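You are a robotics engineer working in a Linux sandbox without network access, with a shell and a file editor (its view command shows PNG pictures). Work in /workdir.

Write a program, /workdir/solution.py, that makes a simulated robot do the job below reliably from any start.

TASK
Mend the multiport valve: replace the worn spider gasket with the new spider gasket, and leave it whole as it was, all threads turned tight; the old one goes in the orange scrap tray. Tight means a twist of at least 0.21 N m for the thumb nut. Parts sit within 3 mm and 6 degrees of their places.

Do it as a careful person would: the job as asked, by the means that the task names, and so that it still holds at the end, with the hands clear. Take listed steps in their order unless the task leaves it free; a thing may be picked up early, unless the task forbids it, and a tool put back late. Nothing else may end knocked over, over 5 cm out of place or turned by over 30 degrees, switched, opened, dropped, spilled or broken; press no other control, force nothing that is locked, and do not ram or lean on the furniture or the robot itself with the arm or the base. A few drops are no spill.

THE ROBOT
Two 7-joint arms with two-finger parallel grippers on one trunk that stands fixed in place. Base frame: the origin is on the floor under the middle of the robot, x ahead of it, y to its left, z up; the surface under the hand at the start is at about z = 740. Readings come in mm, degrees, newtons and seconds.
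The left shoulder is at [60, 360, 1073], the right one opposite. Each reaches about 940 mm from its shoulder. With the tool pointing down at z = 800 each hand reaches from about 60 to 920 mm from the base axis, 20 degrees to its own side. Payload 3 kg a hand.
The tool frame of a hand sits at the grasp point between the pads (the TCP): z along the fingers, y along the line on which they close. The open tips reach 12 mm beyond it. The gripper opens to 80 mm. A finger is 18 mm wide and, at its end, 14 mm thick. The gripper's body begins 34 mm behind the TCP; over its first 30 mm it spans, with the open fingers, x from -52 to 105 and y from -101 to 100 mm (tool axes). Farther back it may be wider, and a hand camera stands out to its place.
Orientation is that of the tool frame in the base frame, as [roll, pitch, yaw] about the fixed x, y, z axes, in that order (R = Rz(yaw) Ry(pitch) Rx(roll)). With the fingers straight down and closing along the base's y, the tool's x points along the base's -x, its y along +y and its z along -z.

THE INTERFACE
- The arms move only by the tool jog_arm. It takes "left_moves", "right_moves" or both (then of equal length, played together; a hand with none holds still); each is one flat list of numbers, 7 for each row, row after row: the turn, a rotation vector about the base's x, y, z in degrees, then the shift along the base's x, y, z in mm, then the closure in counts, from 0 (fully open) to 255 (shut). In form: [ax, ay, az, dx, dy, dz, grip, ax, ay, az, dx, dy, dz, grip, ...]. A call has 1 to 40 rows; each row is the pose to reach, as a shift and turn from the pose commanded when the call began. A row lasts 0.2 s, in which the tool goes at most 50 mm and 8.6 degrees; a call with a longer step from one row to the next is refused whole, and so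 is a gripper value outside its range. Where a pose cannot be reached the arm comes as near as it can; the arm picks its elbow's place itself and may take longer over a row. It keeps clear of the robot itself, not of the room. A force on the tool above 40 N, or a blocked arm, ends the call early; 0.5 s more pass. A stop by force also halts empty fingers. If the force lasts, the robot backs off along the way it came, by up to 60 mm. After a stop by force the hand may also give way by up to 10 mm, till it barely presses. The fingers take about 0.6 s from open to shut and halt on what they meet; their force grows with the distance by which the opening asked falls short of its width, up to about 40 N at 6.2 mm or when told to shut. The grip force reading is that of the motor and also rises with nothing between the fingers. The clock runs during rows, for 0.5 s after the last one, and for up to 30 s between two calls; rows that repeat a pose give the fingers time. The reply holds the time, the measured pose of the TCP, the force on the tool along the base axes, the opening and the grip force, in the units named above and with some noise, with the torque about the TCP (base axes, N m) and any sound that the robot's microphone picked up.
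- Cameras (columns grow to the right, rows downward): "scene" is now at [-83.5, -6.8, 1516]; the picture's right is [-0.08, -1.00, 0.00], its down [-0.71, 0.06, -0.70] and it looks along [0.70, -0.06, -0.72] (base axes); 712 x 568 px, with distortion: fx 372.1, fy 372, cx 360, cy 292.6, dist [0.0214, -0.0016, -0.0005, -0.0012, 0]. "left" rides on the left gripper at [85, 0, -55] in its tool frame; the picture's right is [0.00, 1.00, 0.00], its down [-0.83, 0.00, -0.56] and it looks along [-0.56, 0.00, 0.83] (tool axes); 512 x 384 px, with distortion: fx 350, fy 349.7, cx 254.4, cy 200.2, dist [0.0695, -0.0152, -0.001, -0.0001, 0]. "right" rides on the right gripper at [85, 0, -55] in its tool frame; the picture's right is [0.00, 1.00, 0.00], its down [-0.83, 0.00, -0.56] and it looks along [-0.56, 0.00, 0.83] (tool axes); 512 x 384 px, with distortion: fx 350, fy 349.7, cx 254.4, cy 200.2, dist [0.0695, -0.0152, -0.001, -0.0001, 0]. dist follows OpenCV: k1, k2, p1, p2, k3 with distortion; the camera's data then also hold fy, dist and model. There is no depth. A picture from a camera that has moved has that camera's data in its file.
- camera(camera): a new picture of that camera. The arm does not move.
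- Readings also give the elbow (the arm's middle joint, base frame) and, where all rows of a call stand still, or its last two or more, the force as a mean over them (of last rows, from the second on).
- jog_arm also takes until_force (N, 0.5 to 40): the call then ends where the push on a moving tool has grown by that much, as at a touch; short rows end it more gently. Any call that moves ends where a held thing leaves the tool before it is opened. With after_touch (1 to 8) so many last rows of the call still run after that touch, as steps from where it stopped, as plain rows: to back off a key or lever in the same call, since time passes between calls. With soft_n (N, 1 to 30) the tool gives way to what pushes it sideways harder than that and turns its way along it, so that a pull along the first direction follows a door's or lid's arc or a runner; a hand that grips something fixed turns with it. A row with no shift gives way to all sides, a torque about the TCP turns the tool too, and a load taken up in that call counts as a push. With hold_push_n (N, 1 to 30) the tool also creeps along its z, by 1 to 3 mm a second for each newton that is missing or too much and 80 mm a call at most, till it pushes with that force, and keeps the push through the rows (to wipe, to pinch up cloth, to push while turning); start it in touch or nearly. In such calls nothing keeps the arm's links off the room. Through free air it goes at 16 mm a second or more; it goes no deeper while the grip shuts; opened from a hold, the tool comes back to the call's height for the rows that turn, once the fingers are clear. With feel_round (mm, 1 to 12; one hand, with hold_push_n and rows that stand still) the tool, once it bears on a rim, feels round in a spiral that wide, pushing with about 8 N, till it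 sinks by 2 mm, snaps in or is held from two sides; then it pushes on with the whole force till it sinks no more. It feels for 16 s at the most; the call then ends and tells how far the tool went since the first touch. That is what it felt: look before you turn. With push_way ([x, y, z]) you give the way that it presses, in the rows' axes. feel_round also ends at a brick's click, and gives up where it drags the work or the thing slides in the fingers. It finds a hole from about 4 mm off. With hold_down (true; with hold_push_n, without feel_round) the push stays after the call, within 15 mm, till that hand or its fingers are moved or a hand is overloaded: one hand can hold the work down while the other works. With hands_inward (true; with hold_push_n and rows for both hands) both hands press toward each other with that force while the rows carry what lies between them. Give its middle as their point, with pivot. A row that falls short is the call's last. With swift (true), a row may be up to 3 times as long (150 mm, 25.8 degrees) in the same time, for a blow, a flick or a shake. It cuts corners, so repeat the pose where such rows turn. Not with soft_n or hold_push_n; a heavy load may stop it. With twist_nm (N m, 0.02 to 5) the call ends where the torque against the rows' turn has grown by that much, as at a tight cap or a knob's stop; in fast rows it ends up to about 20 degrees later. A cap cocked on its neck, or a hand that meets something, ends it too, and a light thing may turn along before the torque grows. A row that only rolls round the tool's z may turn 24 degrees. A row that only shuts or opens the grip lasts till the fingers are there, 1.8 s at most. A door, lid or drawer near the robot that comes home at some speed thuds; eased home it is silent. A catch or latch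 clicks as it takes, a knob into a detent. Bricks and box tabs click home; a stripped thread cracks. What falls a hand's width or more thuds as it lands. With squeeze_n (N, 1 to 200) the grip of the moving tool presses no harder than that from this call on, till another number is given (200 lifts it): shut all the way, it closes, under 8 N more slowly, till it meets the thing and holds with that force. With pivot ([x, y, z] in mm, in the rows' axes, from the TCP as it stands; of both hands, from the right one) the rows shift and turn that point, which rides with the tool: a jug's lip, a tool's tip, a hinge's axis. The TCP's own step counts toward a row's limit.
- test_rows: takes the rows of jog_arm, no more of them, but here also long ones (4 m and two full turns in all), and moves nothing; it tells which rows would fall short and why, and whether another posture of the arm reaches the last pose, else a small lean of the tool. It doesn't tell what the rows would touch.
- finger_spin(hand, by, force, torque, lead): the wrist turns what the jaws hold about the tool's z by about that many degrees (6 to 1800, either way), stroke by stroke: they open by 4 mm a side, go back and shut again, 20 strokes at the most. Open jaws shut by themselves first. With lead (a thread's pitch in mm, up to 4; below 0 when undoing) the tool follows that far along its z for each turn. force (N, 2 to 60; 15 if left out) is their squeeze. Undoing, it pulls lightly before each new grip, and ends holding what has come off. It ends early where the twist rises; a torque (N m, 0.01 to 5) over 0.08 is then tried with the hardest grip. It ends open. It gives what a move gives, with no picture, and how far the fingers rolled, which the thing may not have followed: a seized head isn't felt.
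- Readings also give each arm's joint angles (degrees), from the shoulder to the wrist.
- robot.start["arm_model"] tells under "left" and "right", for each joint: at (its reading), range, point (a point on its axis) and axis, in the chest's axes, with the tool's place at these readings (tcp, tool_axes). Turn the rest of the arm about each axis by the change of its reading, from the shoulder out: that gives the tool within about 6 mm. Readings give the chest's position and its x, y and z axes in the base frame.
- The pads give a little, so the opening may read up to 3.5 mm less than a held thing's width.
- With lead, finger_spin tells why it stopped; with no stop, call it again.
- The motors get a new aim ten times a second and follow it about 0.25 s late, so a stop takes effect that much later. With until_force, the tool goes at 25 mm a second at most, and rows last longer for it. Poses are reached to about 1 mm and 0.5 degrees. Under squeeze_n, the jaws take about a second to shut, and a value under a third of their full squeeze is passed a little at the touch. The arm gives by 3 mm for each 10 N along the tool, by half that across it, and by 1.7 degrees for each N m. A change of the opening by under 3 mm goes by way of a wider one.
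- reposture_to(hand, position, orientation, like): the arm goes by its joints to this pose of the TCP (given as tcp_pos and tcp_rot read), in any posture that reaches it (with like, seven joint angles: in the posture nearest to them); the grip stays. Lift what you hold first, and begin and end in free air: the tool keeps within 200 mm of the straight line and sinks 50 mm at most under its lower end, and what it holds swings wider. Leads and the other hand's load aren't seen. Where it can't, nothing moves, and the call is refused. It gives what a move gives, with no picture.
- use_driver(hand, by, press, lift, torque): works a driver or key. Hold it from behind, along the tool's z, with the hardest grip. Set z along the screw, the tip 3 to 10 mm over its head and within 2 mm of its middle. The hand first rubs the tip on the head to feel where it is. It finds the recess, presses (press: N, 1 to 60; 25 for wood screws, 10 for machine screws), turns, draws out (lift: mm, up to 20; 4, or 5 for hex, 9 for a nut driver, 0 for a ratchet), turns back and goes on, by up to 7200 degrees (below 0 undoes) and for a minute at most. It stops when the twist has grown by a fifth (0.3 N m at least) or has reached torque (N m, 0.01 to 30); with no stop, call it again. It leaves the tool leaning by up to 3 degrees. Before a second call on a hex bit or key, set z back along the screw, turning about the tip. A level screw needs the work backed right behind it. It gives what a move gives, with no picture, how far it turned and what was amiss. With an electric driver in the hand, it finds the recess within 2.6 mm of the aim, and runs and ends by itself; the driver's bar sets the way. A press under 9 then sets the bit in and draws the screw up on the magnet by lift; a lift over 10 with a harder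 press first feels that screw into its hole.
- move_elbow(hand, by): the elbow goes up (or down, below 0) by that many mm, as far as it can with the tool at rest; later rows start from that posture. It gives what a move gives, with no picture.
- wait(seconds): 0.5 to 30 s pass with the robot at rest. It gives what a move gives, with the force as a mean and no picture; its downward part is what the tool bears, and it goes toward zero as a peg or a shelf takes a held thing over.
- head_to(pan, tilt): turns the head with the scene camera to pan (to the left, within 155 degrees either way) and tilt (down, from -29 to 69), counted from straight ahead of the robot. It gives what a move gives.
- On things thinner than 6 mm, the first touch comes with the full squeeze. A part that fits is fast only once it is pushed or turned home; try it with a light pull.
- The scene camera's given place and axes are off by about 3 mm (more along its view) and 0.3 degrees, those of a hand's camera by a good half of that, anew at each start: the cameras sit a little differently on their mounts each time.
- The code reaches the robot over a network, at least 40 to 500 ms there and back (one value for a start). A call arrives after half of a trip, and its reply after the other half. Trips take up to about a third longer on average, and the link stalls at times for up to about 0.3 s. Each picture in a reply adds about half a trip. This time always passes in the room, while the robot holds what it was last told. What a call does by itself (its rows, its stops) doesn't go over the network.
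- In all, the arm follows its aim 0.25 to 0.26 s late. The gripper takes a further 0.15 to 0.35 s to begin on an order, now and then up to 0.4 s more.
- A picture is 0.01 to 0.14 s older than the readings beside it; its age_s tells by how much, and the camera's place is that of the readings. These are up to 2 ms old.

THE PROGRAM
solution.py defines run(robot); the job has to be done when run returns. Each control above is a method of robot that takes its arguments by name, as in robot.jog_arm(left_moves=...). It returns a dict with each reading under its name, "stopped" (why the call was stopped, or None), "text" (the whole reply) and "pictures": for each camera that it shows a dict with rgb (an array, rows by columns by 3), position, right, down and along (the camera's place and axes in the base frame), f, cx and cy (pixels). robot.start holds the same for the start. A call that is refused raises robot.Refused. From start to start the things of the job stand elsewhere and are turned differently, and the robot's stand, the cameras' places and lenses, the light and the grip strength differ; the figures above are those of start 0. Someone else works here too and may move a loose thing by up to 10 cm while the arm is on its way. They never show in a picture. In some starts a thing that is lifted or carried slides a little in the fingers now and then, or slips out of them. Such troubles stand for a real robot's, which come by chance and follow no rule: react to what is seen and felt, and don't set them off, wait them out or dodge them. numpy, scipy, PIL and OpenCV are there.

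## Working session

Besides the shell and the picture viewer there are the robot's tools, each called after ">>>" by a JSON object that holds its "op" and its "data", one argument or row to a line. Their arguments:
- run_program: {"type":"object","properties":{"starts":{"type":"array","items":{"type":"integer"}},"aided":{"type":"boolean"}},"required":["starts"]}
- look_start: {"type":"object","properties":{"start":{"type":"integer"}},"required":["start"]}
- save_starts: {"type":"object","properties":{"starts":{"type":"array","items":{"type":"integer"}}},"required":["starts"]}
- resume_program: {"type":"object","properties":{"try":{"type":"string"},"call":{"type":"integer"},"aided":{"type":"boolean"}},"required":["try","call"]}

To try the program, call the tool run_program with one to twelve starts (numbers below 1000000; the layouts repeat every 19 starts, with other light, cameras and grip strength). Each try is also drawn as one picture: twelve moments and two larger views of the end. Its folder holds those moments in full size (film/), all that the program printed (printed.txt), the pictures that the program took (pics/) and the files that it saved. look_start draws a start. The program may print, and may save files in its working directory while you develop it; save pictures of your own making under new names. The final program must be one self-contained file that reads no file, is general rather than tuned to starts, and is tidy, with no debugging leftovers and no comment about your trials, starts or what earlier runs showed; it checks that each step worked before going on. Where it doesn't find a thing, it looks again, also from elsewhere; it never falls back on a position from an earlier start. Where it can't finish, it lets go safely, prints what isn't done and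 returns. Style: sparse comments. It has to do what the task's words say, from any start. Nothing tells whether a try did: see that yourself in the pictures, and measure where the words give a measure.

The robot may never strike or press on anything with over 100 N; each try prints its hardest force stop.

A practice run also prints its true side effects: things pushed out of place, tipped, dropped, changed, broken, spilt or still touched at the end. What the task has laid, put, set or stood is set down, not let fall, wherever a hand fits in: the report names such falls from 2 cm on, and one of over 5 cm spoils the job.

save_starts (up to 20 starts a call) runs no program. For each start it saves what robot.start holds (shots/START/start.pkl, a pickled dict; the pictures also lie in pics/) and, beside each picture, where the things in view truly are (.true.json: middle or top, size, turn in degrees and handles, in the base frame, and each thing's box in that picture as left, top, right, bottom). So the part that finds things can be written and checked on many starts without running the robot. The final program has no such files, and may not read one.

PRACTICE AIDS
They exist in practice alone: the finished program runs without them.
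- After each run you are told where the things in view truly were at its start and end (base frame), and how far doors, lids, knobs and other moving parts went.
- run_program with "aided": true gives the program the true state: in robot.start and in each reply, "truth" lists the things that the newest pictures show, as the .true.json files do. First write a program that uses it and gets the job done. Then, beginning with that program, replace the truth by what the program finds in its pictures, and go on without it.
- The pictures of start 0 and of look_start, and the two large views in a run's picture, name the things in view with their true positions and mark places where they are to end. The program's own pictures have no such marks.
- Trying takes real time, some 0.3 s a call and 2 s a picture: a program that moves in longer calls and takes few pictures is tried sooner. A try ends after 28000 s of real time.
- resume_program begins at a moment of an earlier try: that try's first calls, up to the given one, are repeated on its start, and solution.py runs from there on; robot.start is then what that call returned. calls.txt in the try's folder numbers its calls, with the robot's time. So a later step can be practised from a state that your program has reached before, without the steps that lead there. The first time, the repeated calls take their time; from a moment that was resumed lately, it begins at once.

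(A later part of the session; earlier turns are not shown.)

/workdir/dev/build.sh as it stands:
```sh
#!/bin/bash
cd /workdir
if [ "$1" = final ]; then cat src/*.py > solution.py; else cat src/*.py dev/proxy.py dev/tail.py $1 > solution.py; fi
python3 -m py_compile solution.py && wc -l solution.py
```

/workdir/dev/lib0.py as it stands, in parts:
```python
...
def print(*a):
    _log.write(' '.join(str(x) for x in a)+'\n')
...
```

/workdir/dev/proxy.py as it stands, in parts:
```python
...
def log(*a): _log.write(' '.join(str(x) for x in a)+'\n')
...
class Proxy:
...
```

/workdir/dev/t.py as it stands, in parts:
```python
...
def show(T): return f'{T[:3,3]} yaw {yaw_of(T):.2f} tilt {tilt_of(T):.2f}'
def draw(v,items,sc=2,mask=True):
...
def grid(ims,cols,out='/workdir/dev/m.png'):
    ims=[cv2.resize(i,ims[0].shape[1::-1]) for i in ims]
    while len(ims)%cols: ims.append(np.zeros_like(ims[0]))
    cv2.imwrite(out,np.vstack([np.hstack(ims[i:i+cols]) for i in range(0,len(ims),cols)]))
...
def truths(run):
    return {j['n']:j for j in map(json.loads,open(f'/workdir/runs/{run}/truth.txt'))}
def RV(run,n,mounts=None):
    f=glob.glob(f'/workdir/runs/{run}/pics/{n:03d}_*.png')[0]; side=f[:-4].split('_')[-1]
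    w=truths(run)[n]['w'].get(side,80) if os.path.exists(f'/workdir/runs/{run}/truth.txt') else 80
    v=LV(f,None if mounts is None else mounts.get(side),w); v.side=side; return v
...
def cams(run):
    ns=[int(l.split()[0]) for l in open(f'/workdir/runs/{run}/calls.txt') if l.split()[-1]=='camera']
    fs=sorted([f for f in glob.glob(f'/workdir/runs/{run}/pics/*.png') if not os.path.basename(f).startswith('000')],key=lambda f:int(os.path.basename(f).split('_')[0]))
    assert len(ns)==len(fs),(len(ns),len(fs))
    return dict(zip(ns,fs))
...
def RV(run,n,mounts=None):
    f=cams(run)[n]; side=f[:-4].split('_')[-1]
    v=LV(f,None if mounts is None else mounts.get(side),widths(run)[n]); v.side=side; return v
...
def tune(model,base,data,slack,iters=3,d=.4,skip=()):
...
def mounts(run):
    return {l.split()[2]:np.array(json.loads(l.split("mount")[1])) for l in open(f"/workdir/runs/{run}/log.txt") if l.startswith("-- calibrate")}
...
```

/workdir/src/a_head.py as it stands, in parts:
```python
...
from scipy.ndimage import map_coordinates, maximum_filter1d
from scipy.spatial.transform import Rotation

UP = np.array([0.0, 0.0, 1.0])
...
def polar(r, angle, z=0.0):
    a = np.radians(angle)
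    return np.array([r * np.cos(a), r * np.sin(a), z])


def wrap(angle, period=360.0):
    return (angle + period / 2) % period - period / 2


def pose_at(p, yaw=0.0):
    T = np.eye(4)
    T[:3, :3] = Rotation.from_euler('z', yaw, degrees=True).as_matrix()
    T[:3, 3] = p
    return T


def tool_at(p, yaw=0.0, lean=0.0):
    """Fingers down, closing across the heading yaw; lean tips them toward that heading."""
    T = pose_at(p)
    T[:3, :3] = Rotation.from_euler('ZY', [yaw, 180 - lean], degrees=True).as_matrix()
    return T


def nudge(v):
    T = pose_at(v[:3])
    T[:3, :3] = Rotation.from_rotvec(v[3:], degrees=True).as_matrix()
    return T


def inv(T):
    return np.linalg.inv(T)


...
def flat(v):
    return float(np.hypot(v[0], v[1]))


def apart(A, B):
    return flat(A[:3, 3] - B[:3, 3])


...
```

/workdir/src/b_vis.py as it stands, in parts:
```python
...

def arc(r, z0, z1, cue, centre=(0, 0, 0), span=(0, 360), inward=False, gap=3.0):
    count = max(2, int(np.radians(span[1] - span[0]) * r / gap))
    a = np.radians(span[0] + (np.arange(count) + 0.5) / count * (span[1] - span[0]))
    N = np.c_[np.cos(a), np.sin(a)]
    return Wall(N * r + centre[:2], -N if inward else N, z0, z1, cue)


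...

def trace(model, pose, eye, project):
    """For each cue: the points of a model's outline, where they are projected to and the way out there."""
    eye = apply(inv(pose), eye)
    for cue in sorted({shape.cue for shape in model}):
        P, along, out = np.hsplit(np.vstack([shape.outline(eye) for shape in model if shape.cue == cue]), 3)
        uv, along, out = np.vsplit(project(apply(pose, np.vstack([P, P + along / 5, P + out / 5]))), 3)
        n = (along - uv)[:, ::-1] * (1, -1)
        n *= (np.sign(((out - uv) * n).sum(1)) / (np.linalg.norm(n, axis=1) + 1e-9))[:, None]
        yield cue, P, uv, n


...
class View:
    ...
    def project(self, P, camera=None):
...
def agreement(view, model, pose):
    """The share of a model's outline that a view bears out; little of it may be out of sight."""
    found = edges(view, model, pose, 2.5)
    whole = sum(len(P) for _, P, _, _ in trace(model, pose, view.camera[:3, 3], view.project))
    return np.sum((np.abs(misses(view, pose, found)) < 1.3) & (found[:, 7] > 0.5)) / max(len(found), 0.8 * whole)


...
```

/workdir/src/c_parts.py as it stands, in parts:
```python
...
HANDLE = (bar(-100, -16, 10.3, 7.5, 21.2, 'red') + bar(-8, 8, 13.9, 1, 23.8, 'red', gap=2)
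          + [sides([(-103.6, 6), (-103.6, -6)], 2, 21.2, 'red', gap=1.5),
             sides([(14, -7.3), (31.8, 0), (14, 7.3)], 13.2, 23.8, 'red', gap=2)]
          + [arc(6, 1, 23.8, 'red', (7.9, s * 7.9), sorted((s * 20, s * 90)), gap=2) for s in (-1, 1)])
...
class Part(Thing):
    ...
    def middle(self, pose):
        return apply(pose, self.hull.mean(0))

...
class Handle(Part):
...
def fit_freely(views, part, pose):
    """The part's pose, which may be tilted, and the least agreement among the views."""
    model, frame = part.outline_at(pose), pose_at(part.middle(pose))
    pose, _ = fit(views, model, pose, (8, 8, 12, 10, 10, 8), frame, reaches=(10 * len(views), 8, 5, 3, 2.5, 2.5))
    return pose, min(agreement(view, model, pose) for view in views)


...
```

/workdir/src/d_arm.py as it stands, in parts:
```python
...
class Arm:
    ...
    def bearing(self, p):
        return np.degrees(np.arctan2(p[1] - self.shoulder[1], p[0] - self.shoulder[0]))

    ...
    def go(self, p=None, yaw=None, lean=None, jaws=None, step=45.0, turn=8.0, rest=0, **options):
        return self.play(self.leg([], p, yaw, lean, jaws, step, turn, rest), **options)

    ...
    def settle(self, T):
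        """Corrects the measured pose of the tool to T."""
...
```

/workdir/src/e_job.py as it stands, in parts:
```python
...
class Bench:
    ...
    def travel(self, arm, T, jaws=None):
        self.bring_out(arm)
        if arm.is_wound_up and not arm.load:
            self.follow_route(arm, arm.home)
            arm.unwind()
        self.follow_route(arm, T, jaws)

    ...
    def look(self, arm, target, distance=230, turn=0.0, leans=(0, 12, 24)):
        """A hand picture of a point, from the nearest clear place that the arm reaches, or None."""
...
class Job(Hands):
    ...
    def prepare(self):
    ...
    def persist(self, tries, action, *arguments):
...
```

```bash
cd /workdir; grep "TRUTH\|ROLL\|hold_pu" runs/035_start709/log.txt | cut -c1-230 | sed 's/J\[.*//' | head -60
```

```text
TRUTH [{'name': 'valve handle', 'centre': [753.0, 189.0, 752.0], 'size': [26.0, 136.0, 24.0], 'yaw': -90.0, 'tilt': 0, 'foot_top_z': [740.0, 764.0]}]
ROLL 1 0 6 touch 23.80175533616898
#44 109.2 jog left_mo=5,hold_pu=6 p[790.2 206.3 776.2] r[179.8 0.6 90.1] F[0.8 -1.2 5.4] Mz0.03 w0.0 g29.7 
#45 110.8 jog left_mo=5,hold_pu=6 p[789.5 215.5 776.1] r[179.9 0.5 90.0] F[0.1 -2.6 5.0] Mz0.01 w0.0 g29.7 
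#46 112.5 jog left_mo=5,hold_pu=6 p[789.9 224.3 776.2] r[-179.9 0.7 90.0] F[0.7 -1.9 5.9] Mz-0.01 w0.0 g29.3 
#47 114.2 jog left_mo=5,hold_pu=6 p[790.3 232.4 776.2] r[-179.9 0.7 89.9] F[-0.1 -2.0 6.4] Mz-0.02 w0.0 g28.8 
TRUTH [{'name': 'valve handle', 'centre': [754.0, 224.0, 752.0], 'size': [26.0, 136.0, 24.0], 'yaw': -90.0, 'tilt': 0, 'foot_top_z': [740.0, 764.0]}]
ROLL 1 0 6 touch 23.80175533616898
#55 136.7 jog left_mo=5,hold_pu=6 p[789.4 241.8 776.0] r[179.9 -0.2 90.2] F[0.0 -2.0 6.3] Mz0.03 w0.1 g26.7 
#56 138.3 jog left_mo=5,hold_pu=6 p[789.4 251.3 776.3] r[179.9 -0.2 90.2] F[0.3 -1.8 6.3] Mz0.0 w0.1 g27.2 
#57 140.0 jog left_mo=5,hold_pu=6 p[790.0 260.3 776.1] r[179.9 -0.2 90.2] F[0.3 -2.0 6.9] Mz0.0 w0.1 g26.4 
#58 141.7 jog left_mo=5,hold_pu=6 p[789.7 269.1 776.0] r[179.9 -0.2 90.2] F[0.1 -3.2 7.7] Mz0.02 w0.1 g26.8 
TRUTH [{'name': 'valve handle', 'centre': [754.0, 260.0, 752.0], 'size': [26.0, 136.0, 24.0], 'yaw': -90.0, 'tilt': 0, 'foot_top_z': [740.0, 764.0]}]
ROLL 1 4 6 touch 23.80175533616898
#66 163.6 jog left_mo=5,hold_pu=6 p[790.5 282.3 776.2] r[-180.0 0.0 90.0] F[-0.8 -0.8 5.5] Mz0.02 w0.1 g29.3 
#67 165.3 jog left_mo=5,hold_pu=6 p[790.2 291.2 776.3] r[179.9 0.0 90.0] F[0.3 -1.5 6.9] Mz0.01 w0.1 g29.5 
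#68 167.0 jog left_mo=5,hold_pu=6 p[790.4 300.0 776.2] r[179.9 0.0 90.0] F[-0.1 -1.9 5.9] Mz0.0 w0.1 g29.3 
#69 168.7 jog left_mo=5,hold_pu=6 p[790.2 310.3 776.2] r[179.9 -0.1 90.1] F[-0.5 0.1 5.8] Mz0.02 w0.1 g30.0 
TRUTH [{'name': 'valve handle', 'centre': [755.0, 295.0, 752.0], 'size': [26.0, 136.0, 24.0], 'yaw': -90.0, 'tilt': 0, 'foot_top_z': [740.0, 764.0]}]
ROLL 1 4 6 touch 24.001755336168912
#77 190.4 jog left_mo=5,hold_pu=6 p[791.8 315.6 776.3] r[179.7 0.0 89.7] F[-0.3 -1.8 6.2] Mz0.06 w0.0 g29.0 
#78 192.1 jog left_mo=5,hold_pu=6 p[791.9 324.7 776.2] r[-180.0 0.1 89.6] F[0.2 -1.7 5.6] Mz-0.01 w0.0 g29.4 
#79 193.8 jog left_mo=5,hold_pu=6 p[791.3 334.2 776.2] r[180.0 0.1 89.7] F[-0.2 -1.5 6.6] Mz0.01 w0.0 g29.3 
#80 195.4 jog left_mo=5,hold_pu=6 p[791.8 343.4 776.3] r[180.0 0.0 89.6] F[0.3 -0.5 7.0] Mz0.06 w0.0 g29.3 
TRUTH [{'name': 'valve handle', 'centre': [755.0, 330.0, 752.0], 'size': [26.0, 136.0, 24.0], 'yaw': -90.0, 'tilt': 0, 'foot_top_z': [740.0, 764.0]}]
ROLL -1 4 4 touch 23.90175533616889
#88 217.2 jog left_mo=5,hold_pu=4 p[789.9 308.1 776.4] r[179.8 -0.1 90.2] F[0.0 0.2 3.6] Mz-0.02 w0.1 g29.0 
#89 218.9 jog left_mo=5,hold_pu=4 p[790.6 299.9 776.2] r[-179.9 -0.1 90.3] F[1.0 1.6 4.3] Mz-0.05 w0.1 g28.4 
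#90 220.6 jog left_mo=5,hold_pu=4 p[790.0 290.6 776.3] r[-179.9 -0.1 90.2] F[-0.6 0.4 3.7] Mz0.01 w0.1 g28.9 
#91 222.3 jog left_mo=5,hold_pu=4 p[790.0 281.9 776.3] r[-180.0 -0.2 90.2] F[-0.1 1.9 5.1] Mz-0.05 w0.1 g28.3 
TRUTH [{'name': 'valve handle', 'centre': [756.0, 295.0, 752.0], 'size': [26.0, 136.0, 24.0], 'yaw': -90.0, 'tilt': 0, 'foot_top_z': [740.0, 764.0]}]
ROLL -1 4 4 touch 23.80175533616898
#99 243.8 jog left_mo=5,hold_pu=4 p[791.6 273.4 776.1] r[179.9 -0.1 90.1] F[-0.3 1.4 3.9] Mz-0.05 w0.0 g29.2 
#100 245.5 jog left_mo=5,hold_pu=4 p[791.9 264.5 776.3] r[179.9 -0.1 90.1] F[-0.8 2.2 4.2] Mz0.0 w0.0 g29.9 
#101 247.2 jog left_mo=5,hold_pu=4 p[791.4 255.3 776.3] r[179.9 -0.1 90.1] F[1.1 0.5 3.3] Mz-0.02 w0.0 g29.4 
#102 248.9 jog left_mo=5,hold_pu=4 p[792.2 245.8 776.2] r[-179.9 0.0 90.1] F[-0.2 0.3 4.2] Mz0.01 w0.0 g29.4 
TRUTH [{'name': 'valve handle', 'centre': [756.0, 259.0, 752.0], 'size': [26.0, 136.0, 24.0], 'yaw': -90.0, 'tilt': 0, 'foot_top_z': [740.0, 764.0]}]
ROLL -1 7 6 touch 23.80175533616898
#110 270.4 jog left_mo=5,hold_pu=6 p[792.4 233.9 776.3] r[-180.0 0.0 90.0] F[-1.7 1.6 7.3] Mz-0.03 w0.0 g29.9 
#111 272.1 jog left_mo=5,hold_pu=6 p[792.2 224.9 776.3] r[-180.0 0.0 90.1] F[0.4 2.9 3.9] Mz0.01 w0.0 g29.5 
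#112 273.8 jog left_mo=5,hold_pu=6 p[792.4 215.0 776.6] r[179.9 0.1 90.0] F[0.8 -1.2 5.2] Mz-0.01 w0.0 g30.3 
#113 275.4 jog left_mo=5,hold_pu=6 p[791.7 206.7 768.0] r[-179.8 0.1 90.0] F[0.3 -0.4 -0.5] Mz0.0 w0.0 g29.4 
TRUTH [{'name': 'valve handle', 'centre': [755.0, 230.0, 752.0], 'size': [26.0, 136.0, 24.0], 'yaw': 6.0, 'tilt': 90, 'foot_top_z': [737.0, 767.0]}]
ROLL -1 7 6 touch 25.90175533616889
#121 297.9 jog left_mo=5,hold_pu=6 p[791.1 205.4 774.1] r[-179.7 -0.1 90.1] F[-0.6 -0.2 -0.8] Mz0.03 w0.0 g29.7 
#122 299.6 jog left_mo=5,hold_pu=6 p[790.9 196.4 761.3] r[179.8 0.0 90.0] F[0.0 -1.4 0.1] Mz0.0 w0.0 g29.4 
#123 301.3 jog left_mo=5,hold_pu=6 p[791.4 189.2 752.3] r[179.8 -0.1 90.0] F[-2.8 4.7 5.5] Mz-0.1 w0.0 g29.4 
#124 303.0 jog left_mo=5,hold_pu=6 p[792.3 180.7 752.3] r[-179.9 -0.2 90.1] F[-0.2 4.3 4.1] Mz0.04 w0.0 g29.0 
TRUTH [{'name': 'valve handle', 'centre': [753.0, 235.0, 752.0], 'size': [26.0, 136.0, 24.0], 'yaw': 9.0, 'tilt': 90, 'foot_top_z': [737.0, 767.0]}]
ROLL 1 -14 4 touch 26.001755336168912
#132 325.0 jog left_mo=5,hold_pu=4 p[787.9 235.2 778.0] r[-179.9 0.1 89.8] F[-0.4 -1.3 5.2] Mz-0.02 w0.0 g27.2 
#133 326.7 jog left_mo=5,hold_pu=4 p[788.1 243.8 778.2] r[-179.9 0.1 89.7] F[0.6 -1.1 4.5] Mz-0.01 w0.0 g27.1 
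#134 328.4 jog left_mo=5,hold_pu=4 p[788.0 253.6 778.3] r[179.6 0.1 89.7] F[0.0 -1.3 4.2] Mz0.03 w0.0 g27.1 
#135 330.1 jog left_mo=5,hold_pu=4 p[788.0 262.7 778.2] r[179.9 0.1 89.7] F[1.2 -0.7 4.3] Mz-0.03 w0.0 g26.7 
TRUTH [{'name': 'valve handle', 'centre': [752.0, 271.0, 752.0], 'size': [26.0, 136.0, 24.0], 'yaw': 10.0, 'tilt': 90, 'foot_top_z': [737.0, 767.0]}]
```

```bash
cd /workdir; cat > dev/w43.py <<'E'
exec(open('/workdir/dev/t.py').read())
run='035_start709'; M=mounts(run); ns=list(cams(run))[-8:]
h=Handle('h'); ims=[]
for a,b in zip(ns[::2],ns[1::2]):
    vs=[RV(run,n,M) for n in (a,b)]
    o=[o for o in truths(run)[b]['truth'] if 'handle' in o['name']][0]
    yaw=o['yaw']+(90 if o['tilt']<20 else 0)
    T=pose_at(o['centre'],yaw)@nudge([0,0,0,o['tilt'],0,0])@pose_at((36,0,-12))
    P,q=fit_freely(vs,h,T); print(o,show(inv(T)@P),q,[agreement(v,HANDLE,P) for v in vs])
    for v in vs:
        im=draw(v,[(HANDLE,P)],4,False); u=v.project(np.array([o['centre']]))[0]; c=((np.array([512,384])-u)*4).astype(int)
        ims.append(cv2.getRectSubPix(im,(600,900),tuple(map(float,c))))
grid(ims,4)
E
python3 dev/w43.py
```

```text
{'name': 'valve handle', 'centre': [756.0, 259.0, 752.0], 'size': [26.0, 136.0, 24.0], 'yaw': -90.0, 'tilt': 0, 'foot_top_z': [740.0, 764.0]} [ 0.38 -1.36 -1.3 ] yaw -0.03 tilt 0.88 0.9134615384615384 [np.float64(0.9134615384615384), np.float64(0.9711538461538461)]
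{'name': 'valve handle', 'centre': [755.0, 230.0, 752.0], 'size': [26.0, 136.0, 24.0], 'yaw': 6.0, 'tilt': 90, 'foot_top_z': [737.0, 767.0]} [-0.4   2.42  0.57] yaw -0.11 tilt 15.81 0.5961538461538461 [np.float64(0.75), np.float64(0.5961538461538461)]
{'name': 'valve handle', 'centre': [753.0, 235.0, 752.0], 'size': [26.0, 136.0, 24.0], 'yaw': 9.0, 'tilt': 90, 'foot_top_z': [737.0, 767.0]} [ 0.04 -0.02 -0.32] yaw -6.01 tilt 15.45 0.45454545454545453 [np.float64(0.7211538461538461), np.float64(0.45454545454545453)]
{'name': 'valve handle', 'centre': [752.0, 271.0, 752.0], 'size': [26.0, 136.0, 24.0], 'yaw': 10.0, 'tilt': 90, 'foot_top_z': [737.0, 767.0]} [-3.16  7.44 -0.27] yaw -9.29 tilt 0.24 0.6057692307692307 [np.float64(0.6057692307692307), np.float64(0.6759259259259259)]
```

View /workdir/dev/m.png

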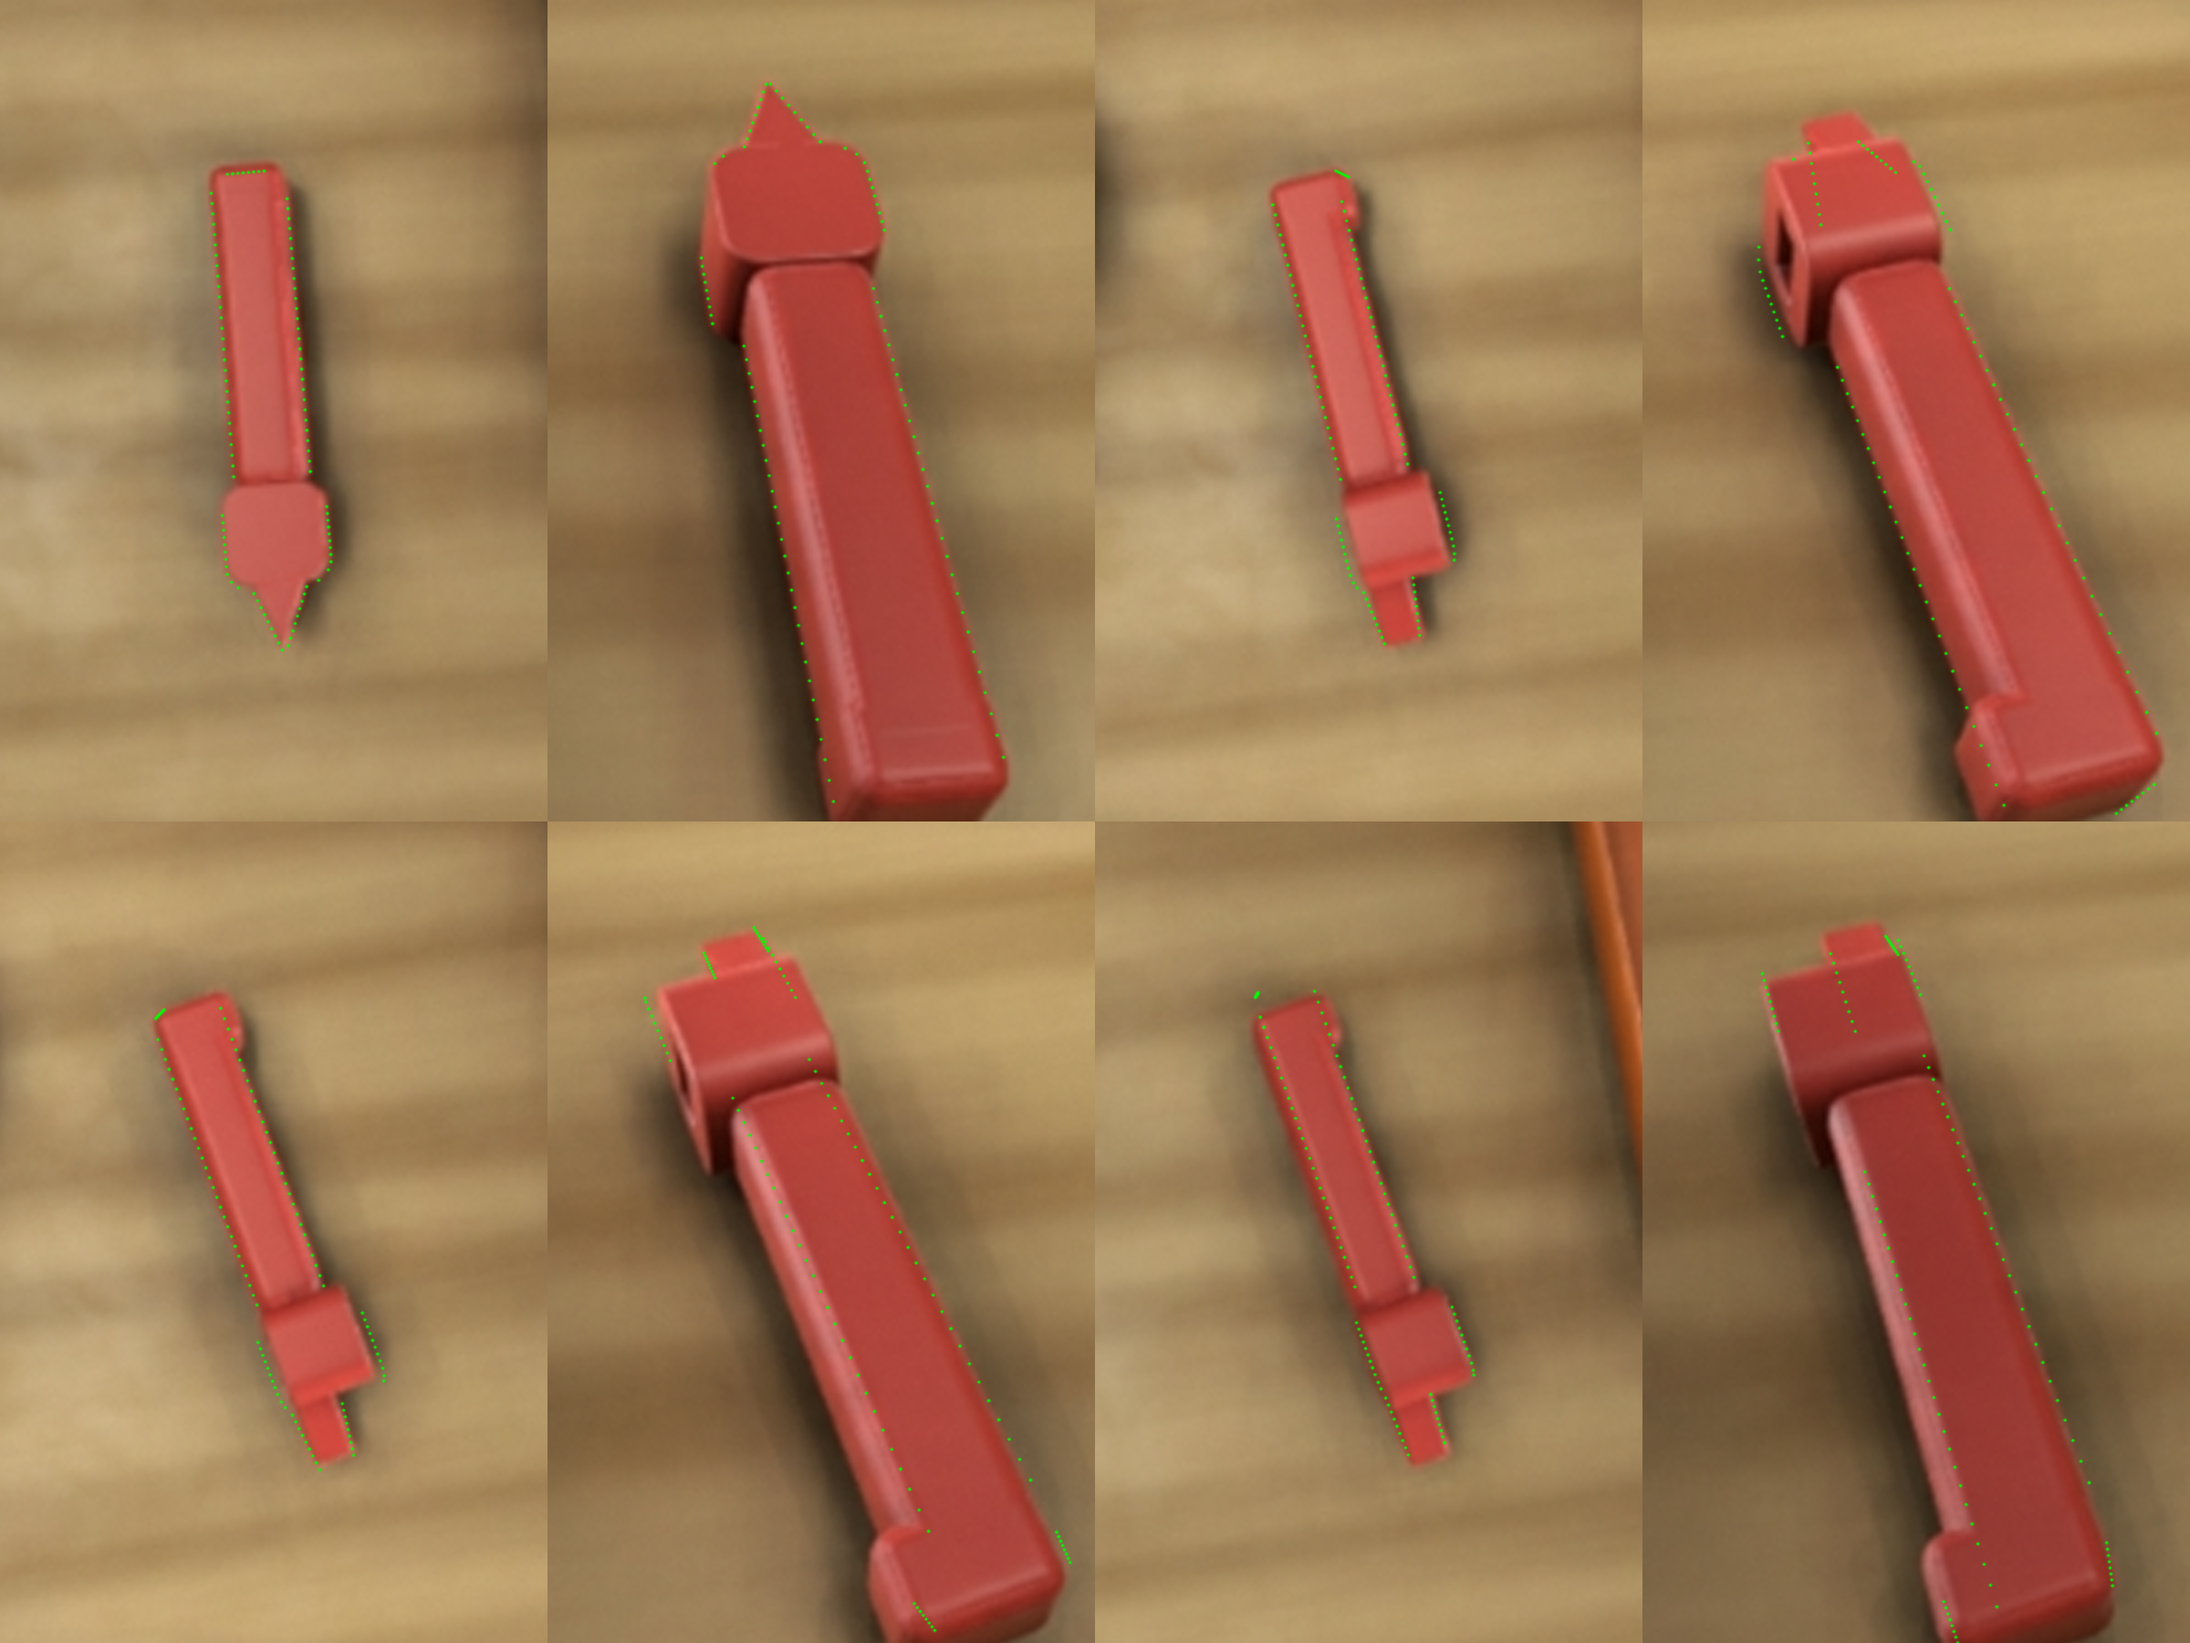

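```bash
cd /workdir; python3 - <<'E'
s=open('src/b_vis.py').read()
new='''class Solid:
    """Convex pieces, each given by its corners; it may be seen from any side."""

    def __init__(self, pieces, cue, gap=2.0):
        self.pieces, self.cue, self.gap = [np.array(piece, float) for piece in pieces], cue, gap

    def outline(self, eye):
        across = np.cross(eye, (1, 0.1, 0))
        axes = unit(np.array([across, np.cross(across, eye), -eye]))

        def seen(P):
            q = (P - eye) @ axes.T
            return q / q[:, 2:]

        hulls, rows = [ConvexHull(seen(piece)[:, :2]) for piece in self.pieces], []
        for piece, hull in zip(self.pieces, hulls):
            ring = piece[[*hull.vertices, hull.vertices[0]]]
            sides = np.diff(ring, axis=0)
            ends = np.r_[0, np.cumsum(np.linalg.norm(sides @ axes[:2].T, axis=1))]
            share, i = np.modf(np.interp(np.arange(0, ends[-1], self.gap), ends, range(len(ends))))
            P, along = ring[i.astype(int)] + share[:, None] * sides[i.astype(int)], unit(sides[i.astype(int)])
            rows.append(np.hstack([P, along, unit(np.cross(along, P - eye))]))
        rows = np.vstack(rows)
        return rows[np.all([(seen(rows[:, :3]) @ hull.equations.T).max(1) > -1e-6 for hull in hulls], 0)]


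def arc('''
s=s.replace("def arc(",new,1)
s=s.replace('''def trace(''','''def block(low, high, radii):
    """The corners of a box whose edges are rounded by radii along x, y and z."""
    ways = unit(np.array([way for way in product((-1, -0.01, 0.01, 1), repeat=3) if flat(np.multiply(way, radii)) > 0]))
    return np.where(ways > 0, np.subtract(high, radii), np.add(low, radii)) + ways * radii


def trace(''',1)
open('src/b_vis.py','w').write(s)
s=open('src/a_head.py').read()
s=s.replace("from scipy.spatial.transform","from scipy.spatial import ConvexHull\nfrom scipy.spatial.transform")
s=s.replace('''def apart(''','''def unit(v):
    return v / np.linalg.norm(v, axis=-1, keepdims=True)


def apart(''',1)
open('src/a_head.py','w').write(s)
E
cat > dev/w43.py <<'E'
exec(open('/workdir/dev/t.py').read())
import time
def block(low,high,radii):
    ways=np.array(list(product((-1,-0.01,0.01,1),repeat=3)))
    return np.where(ways>0,np.subtract(high,radii),np.add(low,radii))+unit(ways*radii)*radii
def HW(hub=13,rh=5,w=10,z0=6,z1=22,r=3,fx=-90,pz=14,pw=8):
    return [Solid([block((-hub,-hub,0),(hub,hub,24),(rh,rh,0)),block((-104,-w,z0),(-10,w,z1),(r,r,r)),block((-104,-w,0),(fx,w,z1-4),(r,r,r)),
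        [(x,y,z) for x,y in ((12,-pw),(32,0),(12,pw)) for z in (pz,24)]],'red')]
run='035_start709'; M=mounts(run); ns=list(cams(run))[-8:]
h=Handle('h'); ims=[]; h.outline=HW(); data=[]
for a,b in zip(ns[::2],ns[1::2]):
    vs=[RV(run,n,M) for n in (a,b)]
    o=[o for o in truths(run)[b]['truth'] if 'handle' in o['name']][0]
    yaw=o['yaw']+(90 if o['tilt']<20 else 0)
    T=pose_at(o['centre'],yaw)@nudge([0,0,0,o['tilt'],0,0])@pose_at((36,0,-12))
    t=time.time(); P,q=fit_freely(vs,h,T); print(show(inv(T)@P),[round(agreement(v,h.outline,P),2) for v in vs],time.time()-t); data.append((vs,P))
    for v in vs:
        im=draw(v,[(h.outline,P)],4,False); u=v.project(np.array([o['centre']]))[0]; c=((np.array([512,384])-u)*4).astype(int)
        ims.append(cv2.getRectSubPix(im,(500,900),tuple(map(float,c))))
grid(ims,4)
if len(sys.argv)>1: tune(HW,dict(hub=13,rh=5,w=10,z0=6,z1=22,r=3,fx=-90,pz=14,pw=8),data,(3,)*6)
E
python3 dev/w43.py 1
```

```text
[-0.53 -0.    0.97] yaw -0.05 tilt 4.25 [np.float64(0.99), np.float64(0.72)] 0.05663037300109863
[-0.57  7.21  0.37] yaw 2.17 tilt 21.03 [np.float64(0.78), np.float64(0.66)] 0.051583051681518555
[-1.11  2.13 -0.71] yaw 0.96 tilt 1.67 [np.float64(0.69), np.float64(0.59)] 0.05303525924682617
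[-0.35  2.34  0.01] yaw 1.01 tilt 0.94 [np.float64(0.66), np.float64(0.67)] 0.05068087577819824
{'hub': 13.53, 'rh': 5.11, 'w': 10.78, 'z0': 6.8, 'z1': 22.8, 'r': 3.65, 'fx': -89.2, 'pz': 13.89, 'pw': 7.33} 0.36
{'hub': 13.63, 'rh': 5.27, 'w': 10.66, 'z0': 7.6, 'z1': 23.6, 'r': 3.78, 'fx': -89.13, 'pz': 13.09, 'pw': 7.4} 0.337
{'hub': 13.64, 'rh': 6.07, 'w': 10.49, 'z0': 7.71, 'z1': 23.6, 'r': 3.86, 'fx': -88.33, 'pz': 12.29, 'pw': 6.6} 0.325
```

View /workdir/dev/m.png

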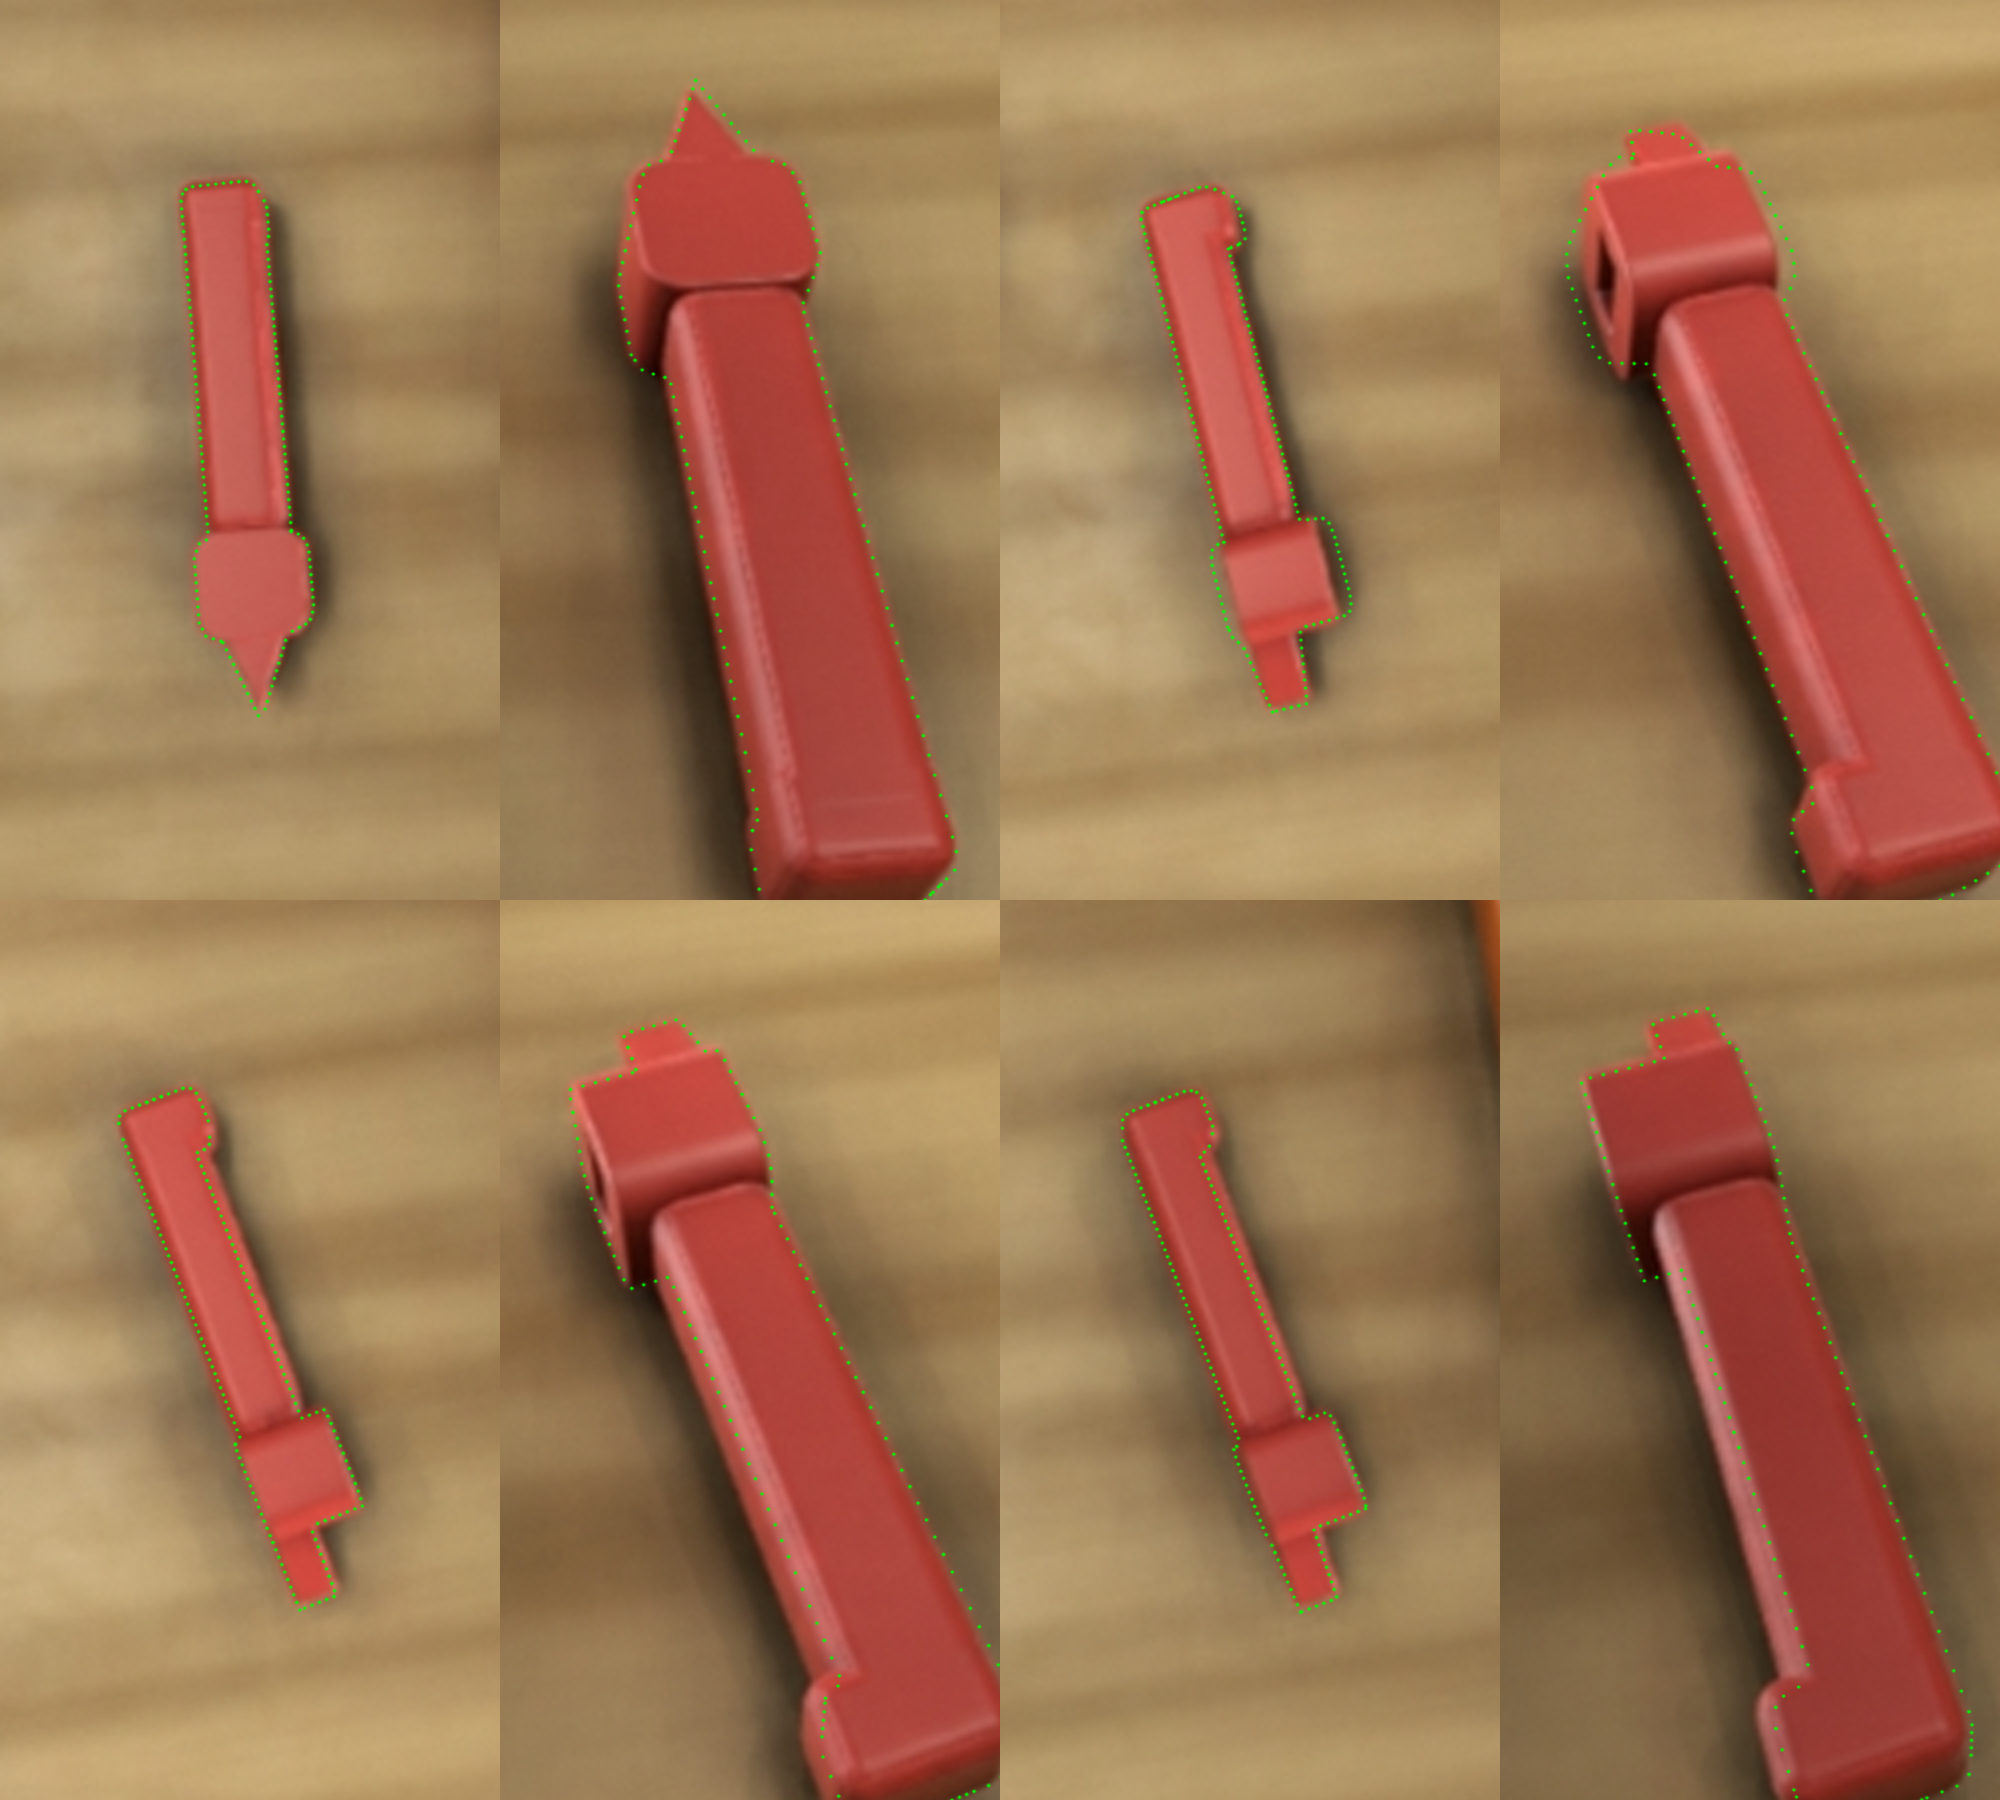

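```bash
cd /workdir; cat > dev/x7.py <<'E'

def run(robot):
    robot=Proxy(robot); _robot.append(robot); job=Job(robot); job.prepare(); h=job.handle; job.persist(8,job.attempt,*job.steps[0]); arm=h.arm
    k=[0]
    def views():
        floor=np.append(h.middle(h.pose)[:2],job.table); k[0]+=1
        job.look(arm,floor,380,0 if flat(floor-arm.shoulder)<620 else 180,(-30,-40)); job.look(arm,h.middle(h.pose),210,(0,-70,0,70,0)[k[0]%5])
        o=[o for o in robot.truth if 'handle' in o['name']]; log('TRUTH',o); return o[0]
    o=views(); axis=h.pose[:3,0].copy()
    for sgn,inside,push in ((1,4,6),(1,4,6),(1,3,6),(-1,3,6),(-1,5,6),(-1,5,6),(-1,2,6),(-1,2,6),(-1,4,4),(1,4,4),(1,3,4),(1,3,4)):
        axis=max([polar(1,o['yaw']+a) for a in range(0,360,90)],key=lambda v:v@axis)
        hub=np.array(o['centre'])+36*axis; way=np.cross(UP,axis)*sgn
        h.pose=pose_at((*hub[:2],job.table),np.degrees(np.arctan2(axis[1],axis[0])))
        p=np.append(hub[:2],job.table+26+12)+way*(9+(12 if 45<o['tilt']<135 else 13)-inside)
        yaw=np.degrees(np.arctan2(way[1],way[0])); yaw=arm.bearing(p)+wrap(yaw-arm.bearing(p),180)
        job.travel(arm,tool_at(p+UP*12,yaw),0); arm.settle(tool_at(p+UP*12,yaw))
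        arm.go(p-UP*12,step=2,until_force=3); log('ROLL',sgn,inside,push,'touch',arm.p[2]-job.table-12)
        for _ in range(4): arm.go(arm.p+way*8,step=2,hold_push_n=push)
        arm.go(arm.p+UP*30+way*10); o=views()
E
dev/build.sh dev/x7.py
```

```text
1678 solution.py
```

>>> {"op": "run_program", "data": {
  "starts": [711,709,706],
  "aided": true
}}

```text
start 711: the program ran to its end; ended at 469 s after 206 calls; force stops 0; side effects: none; picture: runs/036_start711/film.png
truly, at the start (base frame, mm): new spider gasket middle [737.0, -301.0, 763.0], turned -76.0 degrees; valve cover middle [696.0, -10.0, 851.0], turned -90.0 degrees; valve handle middle [644.0, -10.0, 887.0], turned -90.0 degrees; thumb nut middle [772.0, -10.0, 853.0], turned -90.0 degrees; thumb nut middle [627.0, 65.0, 853.0], turned -90.0 degrees; thumb nut middle [627.0, -86.0, 853.0], turned -90.0 degrees; scrap top [700.0, 390.0, 744.0], turned -90.0 degrees; orange scrap tray middle [700.0, 390.0, 752.0], turned -90.0 degrees; gasket board middle [736.0, -301.0, 750.0], turned -76.0 degrees
truly, at the end (base frame, mm): new spider gasket middle [737.0, -301.0, 763.0], turned -76.0 degrees; valve rotor middle [680.0, -9.0, 849.0], turned -90.0 degrees; valve cover middle [696.0, -10.0, 851.0], turned -90.0 degrees; valve handle middle [711.0, -730.0, 752.0], turned 110.0 degrees; thumb nut middle [772.0, -10.0, 853.0], turned -90.0 degrees; thumb nut middle [627.0, 65.0, 853.0], turned -90.0 degrees; thumb nut middle [627.0, -86.0, 853.0], turned -90.0 degrees; scrap top [700.0, 390.0, 744.0], turned -90.0 degrees

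start 709: the program crashed; ended at 205 s after 88 calls; force stops 2, the hardest at 44 N; side effects: mv lid is still touched; mv nut is still touched; picture: runs/036_start709/film.png
truly, at the start (base frame, mm): new spider gasket middle [837.0, -289.0, 763.0], turned -104.0 degrees; valve cover middle [697.0, 40.0, 851.0], turned -90.0 degrees; valve handle middle [644.0, 40.0, 887.0], turned -90.0 degrees; thumb nut middle [772.0, 40.0, 853.0], turned -90.0 degrees; thumb nut middle [627.0, 115.0, 853.0], turned -90.0 degrees; thumb nut middle [627.0, -36.0, 853.0], turned -90.0 degrees; scrap top [700.0, 440.0, 744.0], turned -90.0 degrees
truly, at the end (base frame, mm): new spider gasket middle [837.0, -289.0, 763.0], turned -104.0 degrees; valve rotor middle [680.0, 40.0, 849.0], turned -90.0 degrees; valve cover middle [697.0, 40.0, 851.0], turned -90.0 degrees; valve handle middle [753.0, 206.0, 752.0], turned 75.0 degrees; thumb nut middle [772.0, 40.0, 853.0], turned -92.0 degrees; thumb nut middle [627.0, 115.0, 853.0], turned -90.0 degrees; thumb nut middle [627.0, -36.0, 853.0], turned -90.0 degrees; scrap top [700.0, 440.0, 744.0], turned -90.0 degrees; leaflet middle [987.0, 169.0, 873.0], turned -109.0 degrees; orange scrap tray middle [700.0, 440.0, 752.0], turned -90.0 degrees
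Traceback (most recent call last):
  File "solution.py", line 1678, in run
    arm.go(arm.p+UP*30+way*10); o=views()
                                  ~~~~~^^
  File "solution.py", line 1666, in views
    job.look(arm,floor,380,0 if flat(floor-arm.shoulder)<620 else 180,(-30,-40)); job.look(arm,h.middle(h.pose),210,(0,-70,0,70,0)[k[0]%5])
    ~~~~~~~~^^^^^^^^^^^^^^^^^^^^^^^^^^^^^^^^^^^^^^^^^^^^^^^^^^^^^^^^^^^^^^^^^^^^
  File "solution.py", line 866, in look
    self.travel(arm, T, None if arm.load else 80)
    ~~~~~~~~~~~^^^^^^^^^^^^^^^^^^^^^^^^^^^^^^^^^^
  File "solution.py", line 846, in travel
    self.follow_route(arm, T, jaws)
    ~~~~~~~~~~~~~~~~~^^^^^^^^^^^^^^
  File "solution.py", line 854, in follow_route
    raise Mishap(f'the {arm.side} hand has met something on its way')
<run_path>.Mishap: the left hand has met something on its way

start 706: the program ran to its end; ended at 442 s after 195 calls; force stops 0; side effects: none; picture: runs/036_start706/film.png
truly, at the start (base frame, mm): new spider gasket middle [662.0, -486.0, 763.0], turned -82.0 degrees; valve cover middle [696.0, -110.0, 851.0], turned -90.0 degrees; valve handle middle [644.0, -110.0, 887.0], turned -90.0 degrees; thumb nut middle [772.0, -110.0, 853.0], turned -90.0 degrees; thumb nut middle [627.0, -35.0, 853.0], turned -90.0 degrees; thumb nut middle [627.0, -186.0, 853.0], turned -90.0 degrees; scrap top [700.0, 290.0, 744.0], turned -90.0 degrees; gasket board middle [661.0, -486.0, 750.0], turned -82.0 degrees; orange scrap tray middle [700.0, 290.0, 752.0], turned -90.0 degrees
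truly, at the end (base frame, mm): new spider gasket middle [661.0, -486.0, 763.0], turned -82.0 degrees; valve rotor middle [680.0, -109.0, 849.0], turned -90.0 degrees; valve cover middle [696.0, -110.0, 851.0], turned -90.0 degrees; valve handle middle [817.0, -549.0, 752.0], turned -104.0 degrees; thumb nut middle [772.0, -110.0, 853.0], turned -90.0 degrees; thumb nut middle [627.0, -35.0, 853.0], turned -90.0 degrees; thumb nut middle [627.0, -186.0, 853.0], turned -90.0 degrees; scrap top [700.0, 290.0, 744.0], turned -90.0 degrees; gasket board middle [660.0, -486.0, 750.0], turned -82.0 degrees; leaflet middle [997.0, -177.0, 873.0], turned -85.0 degrees
```

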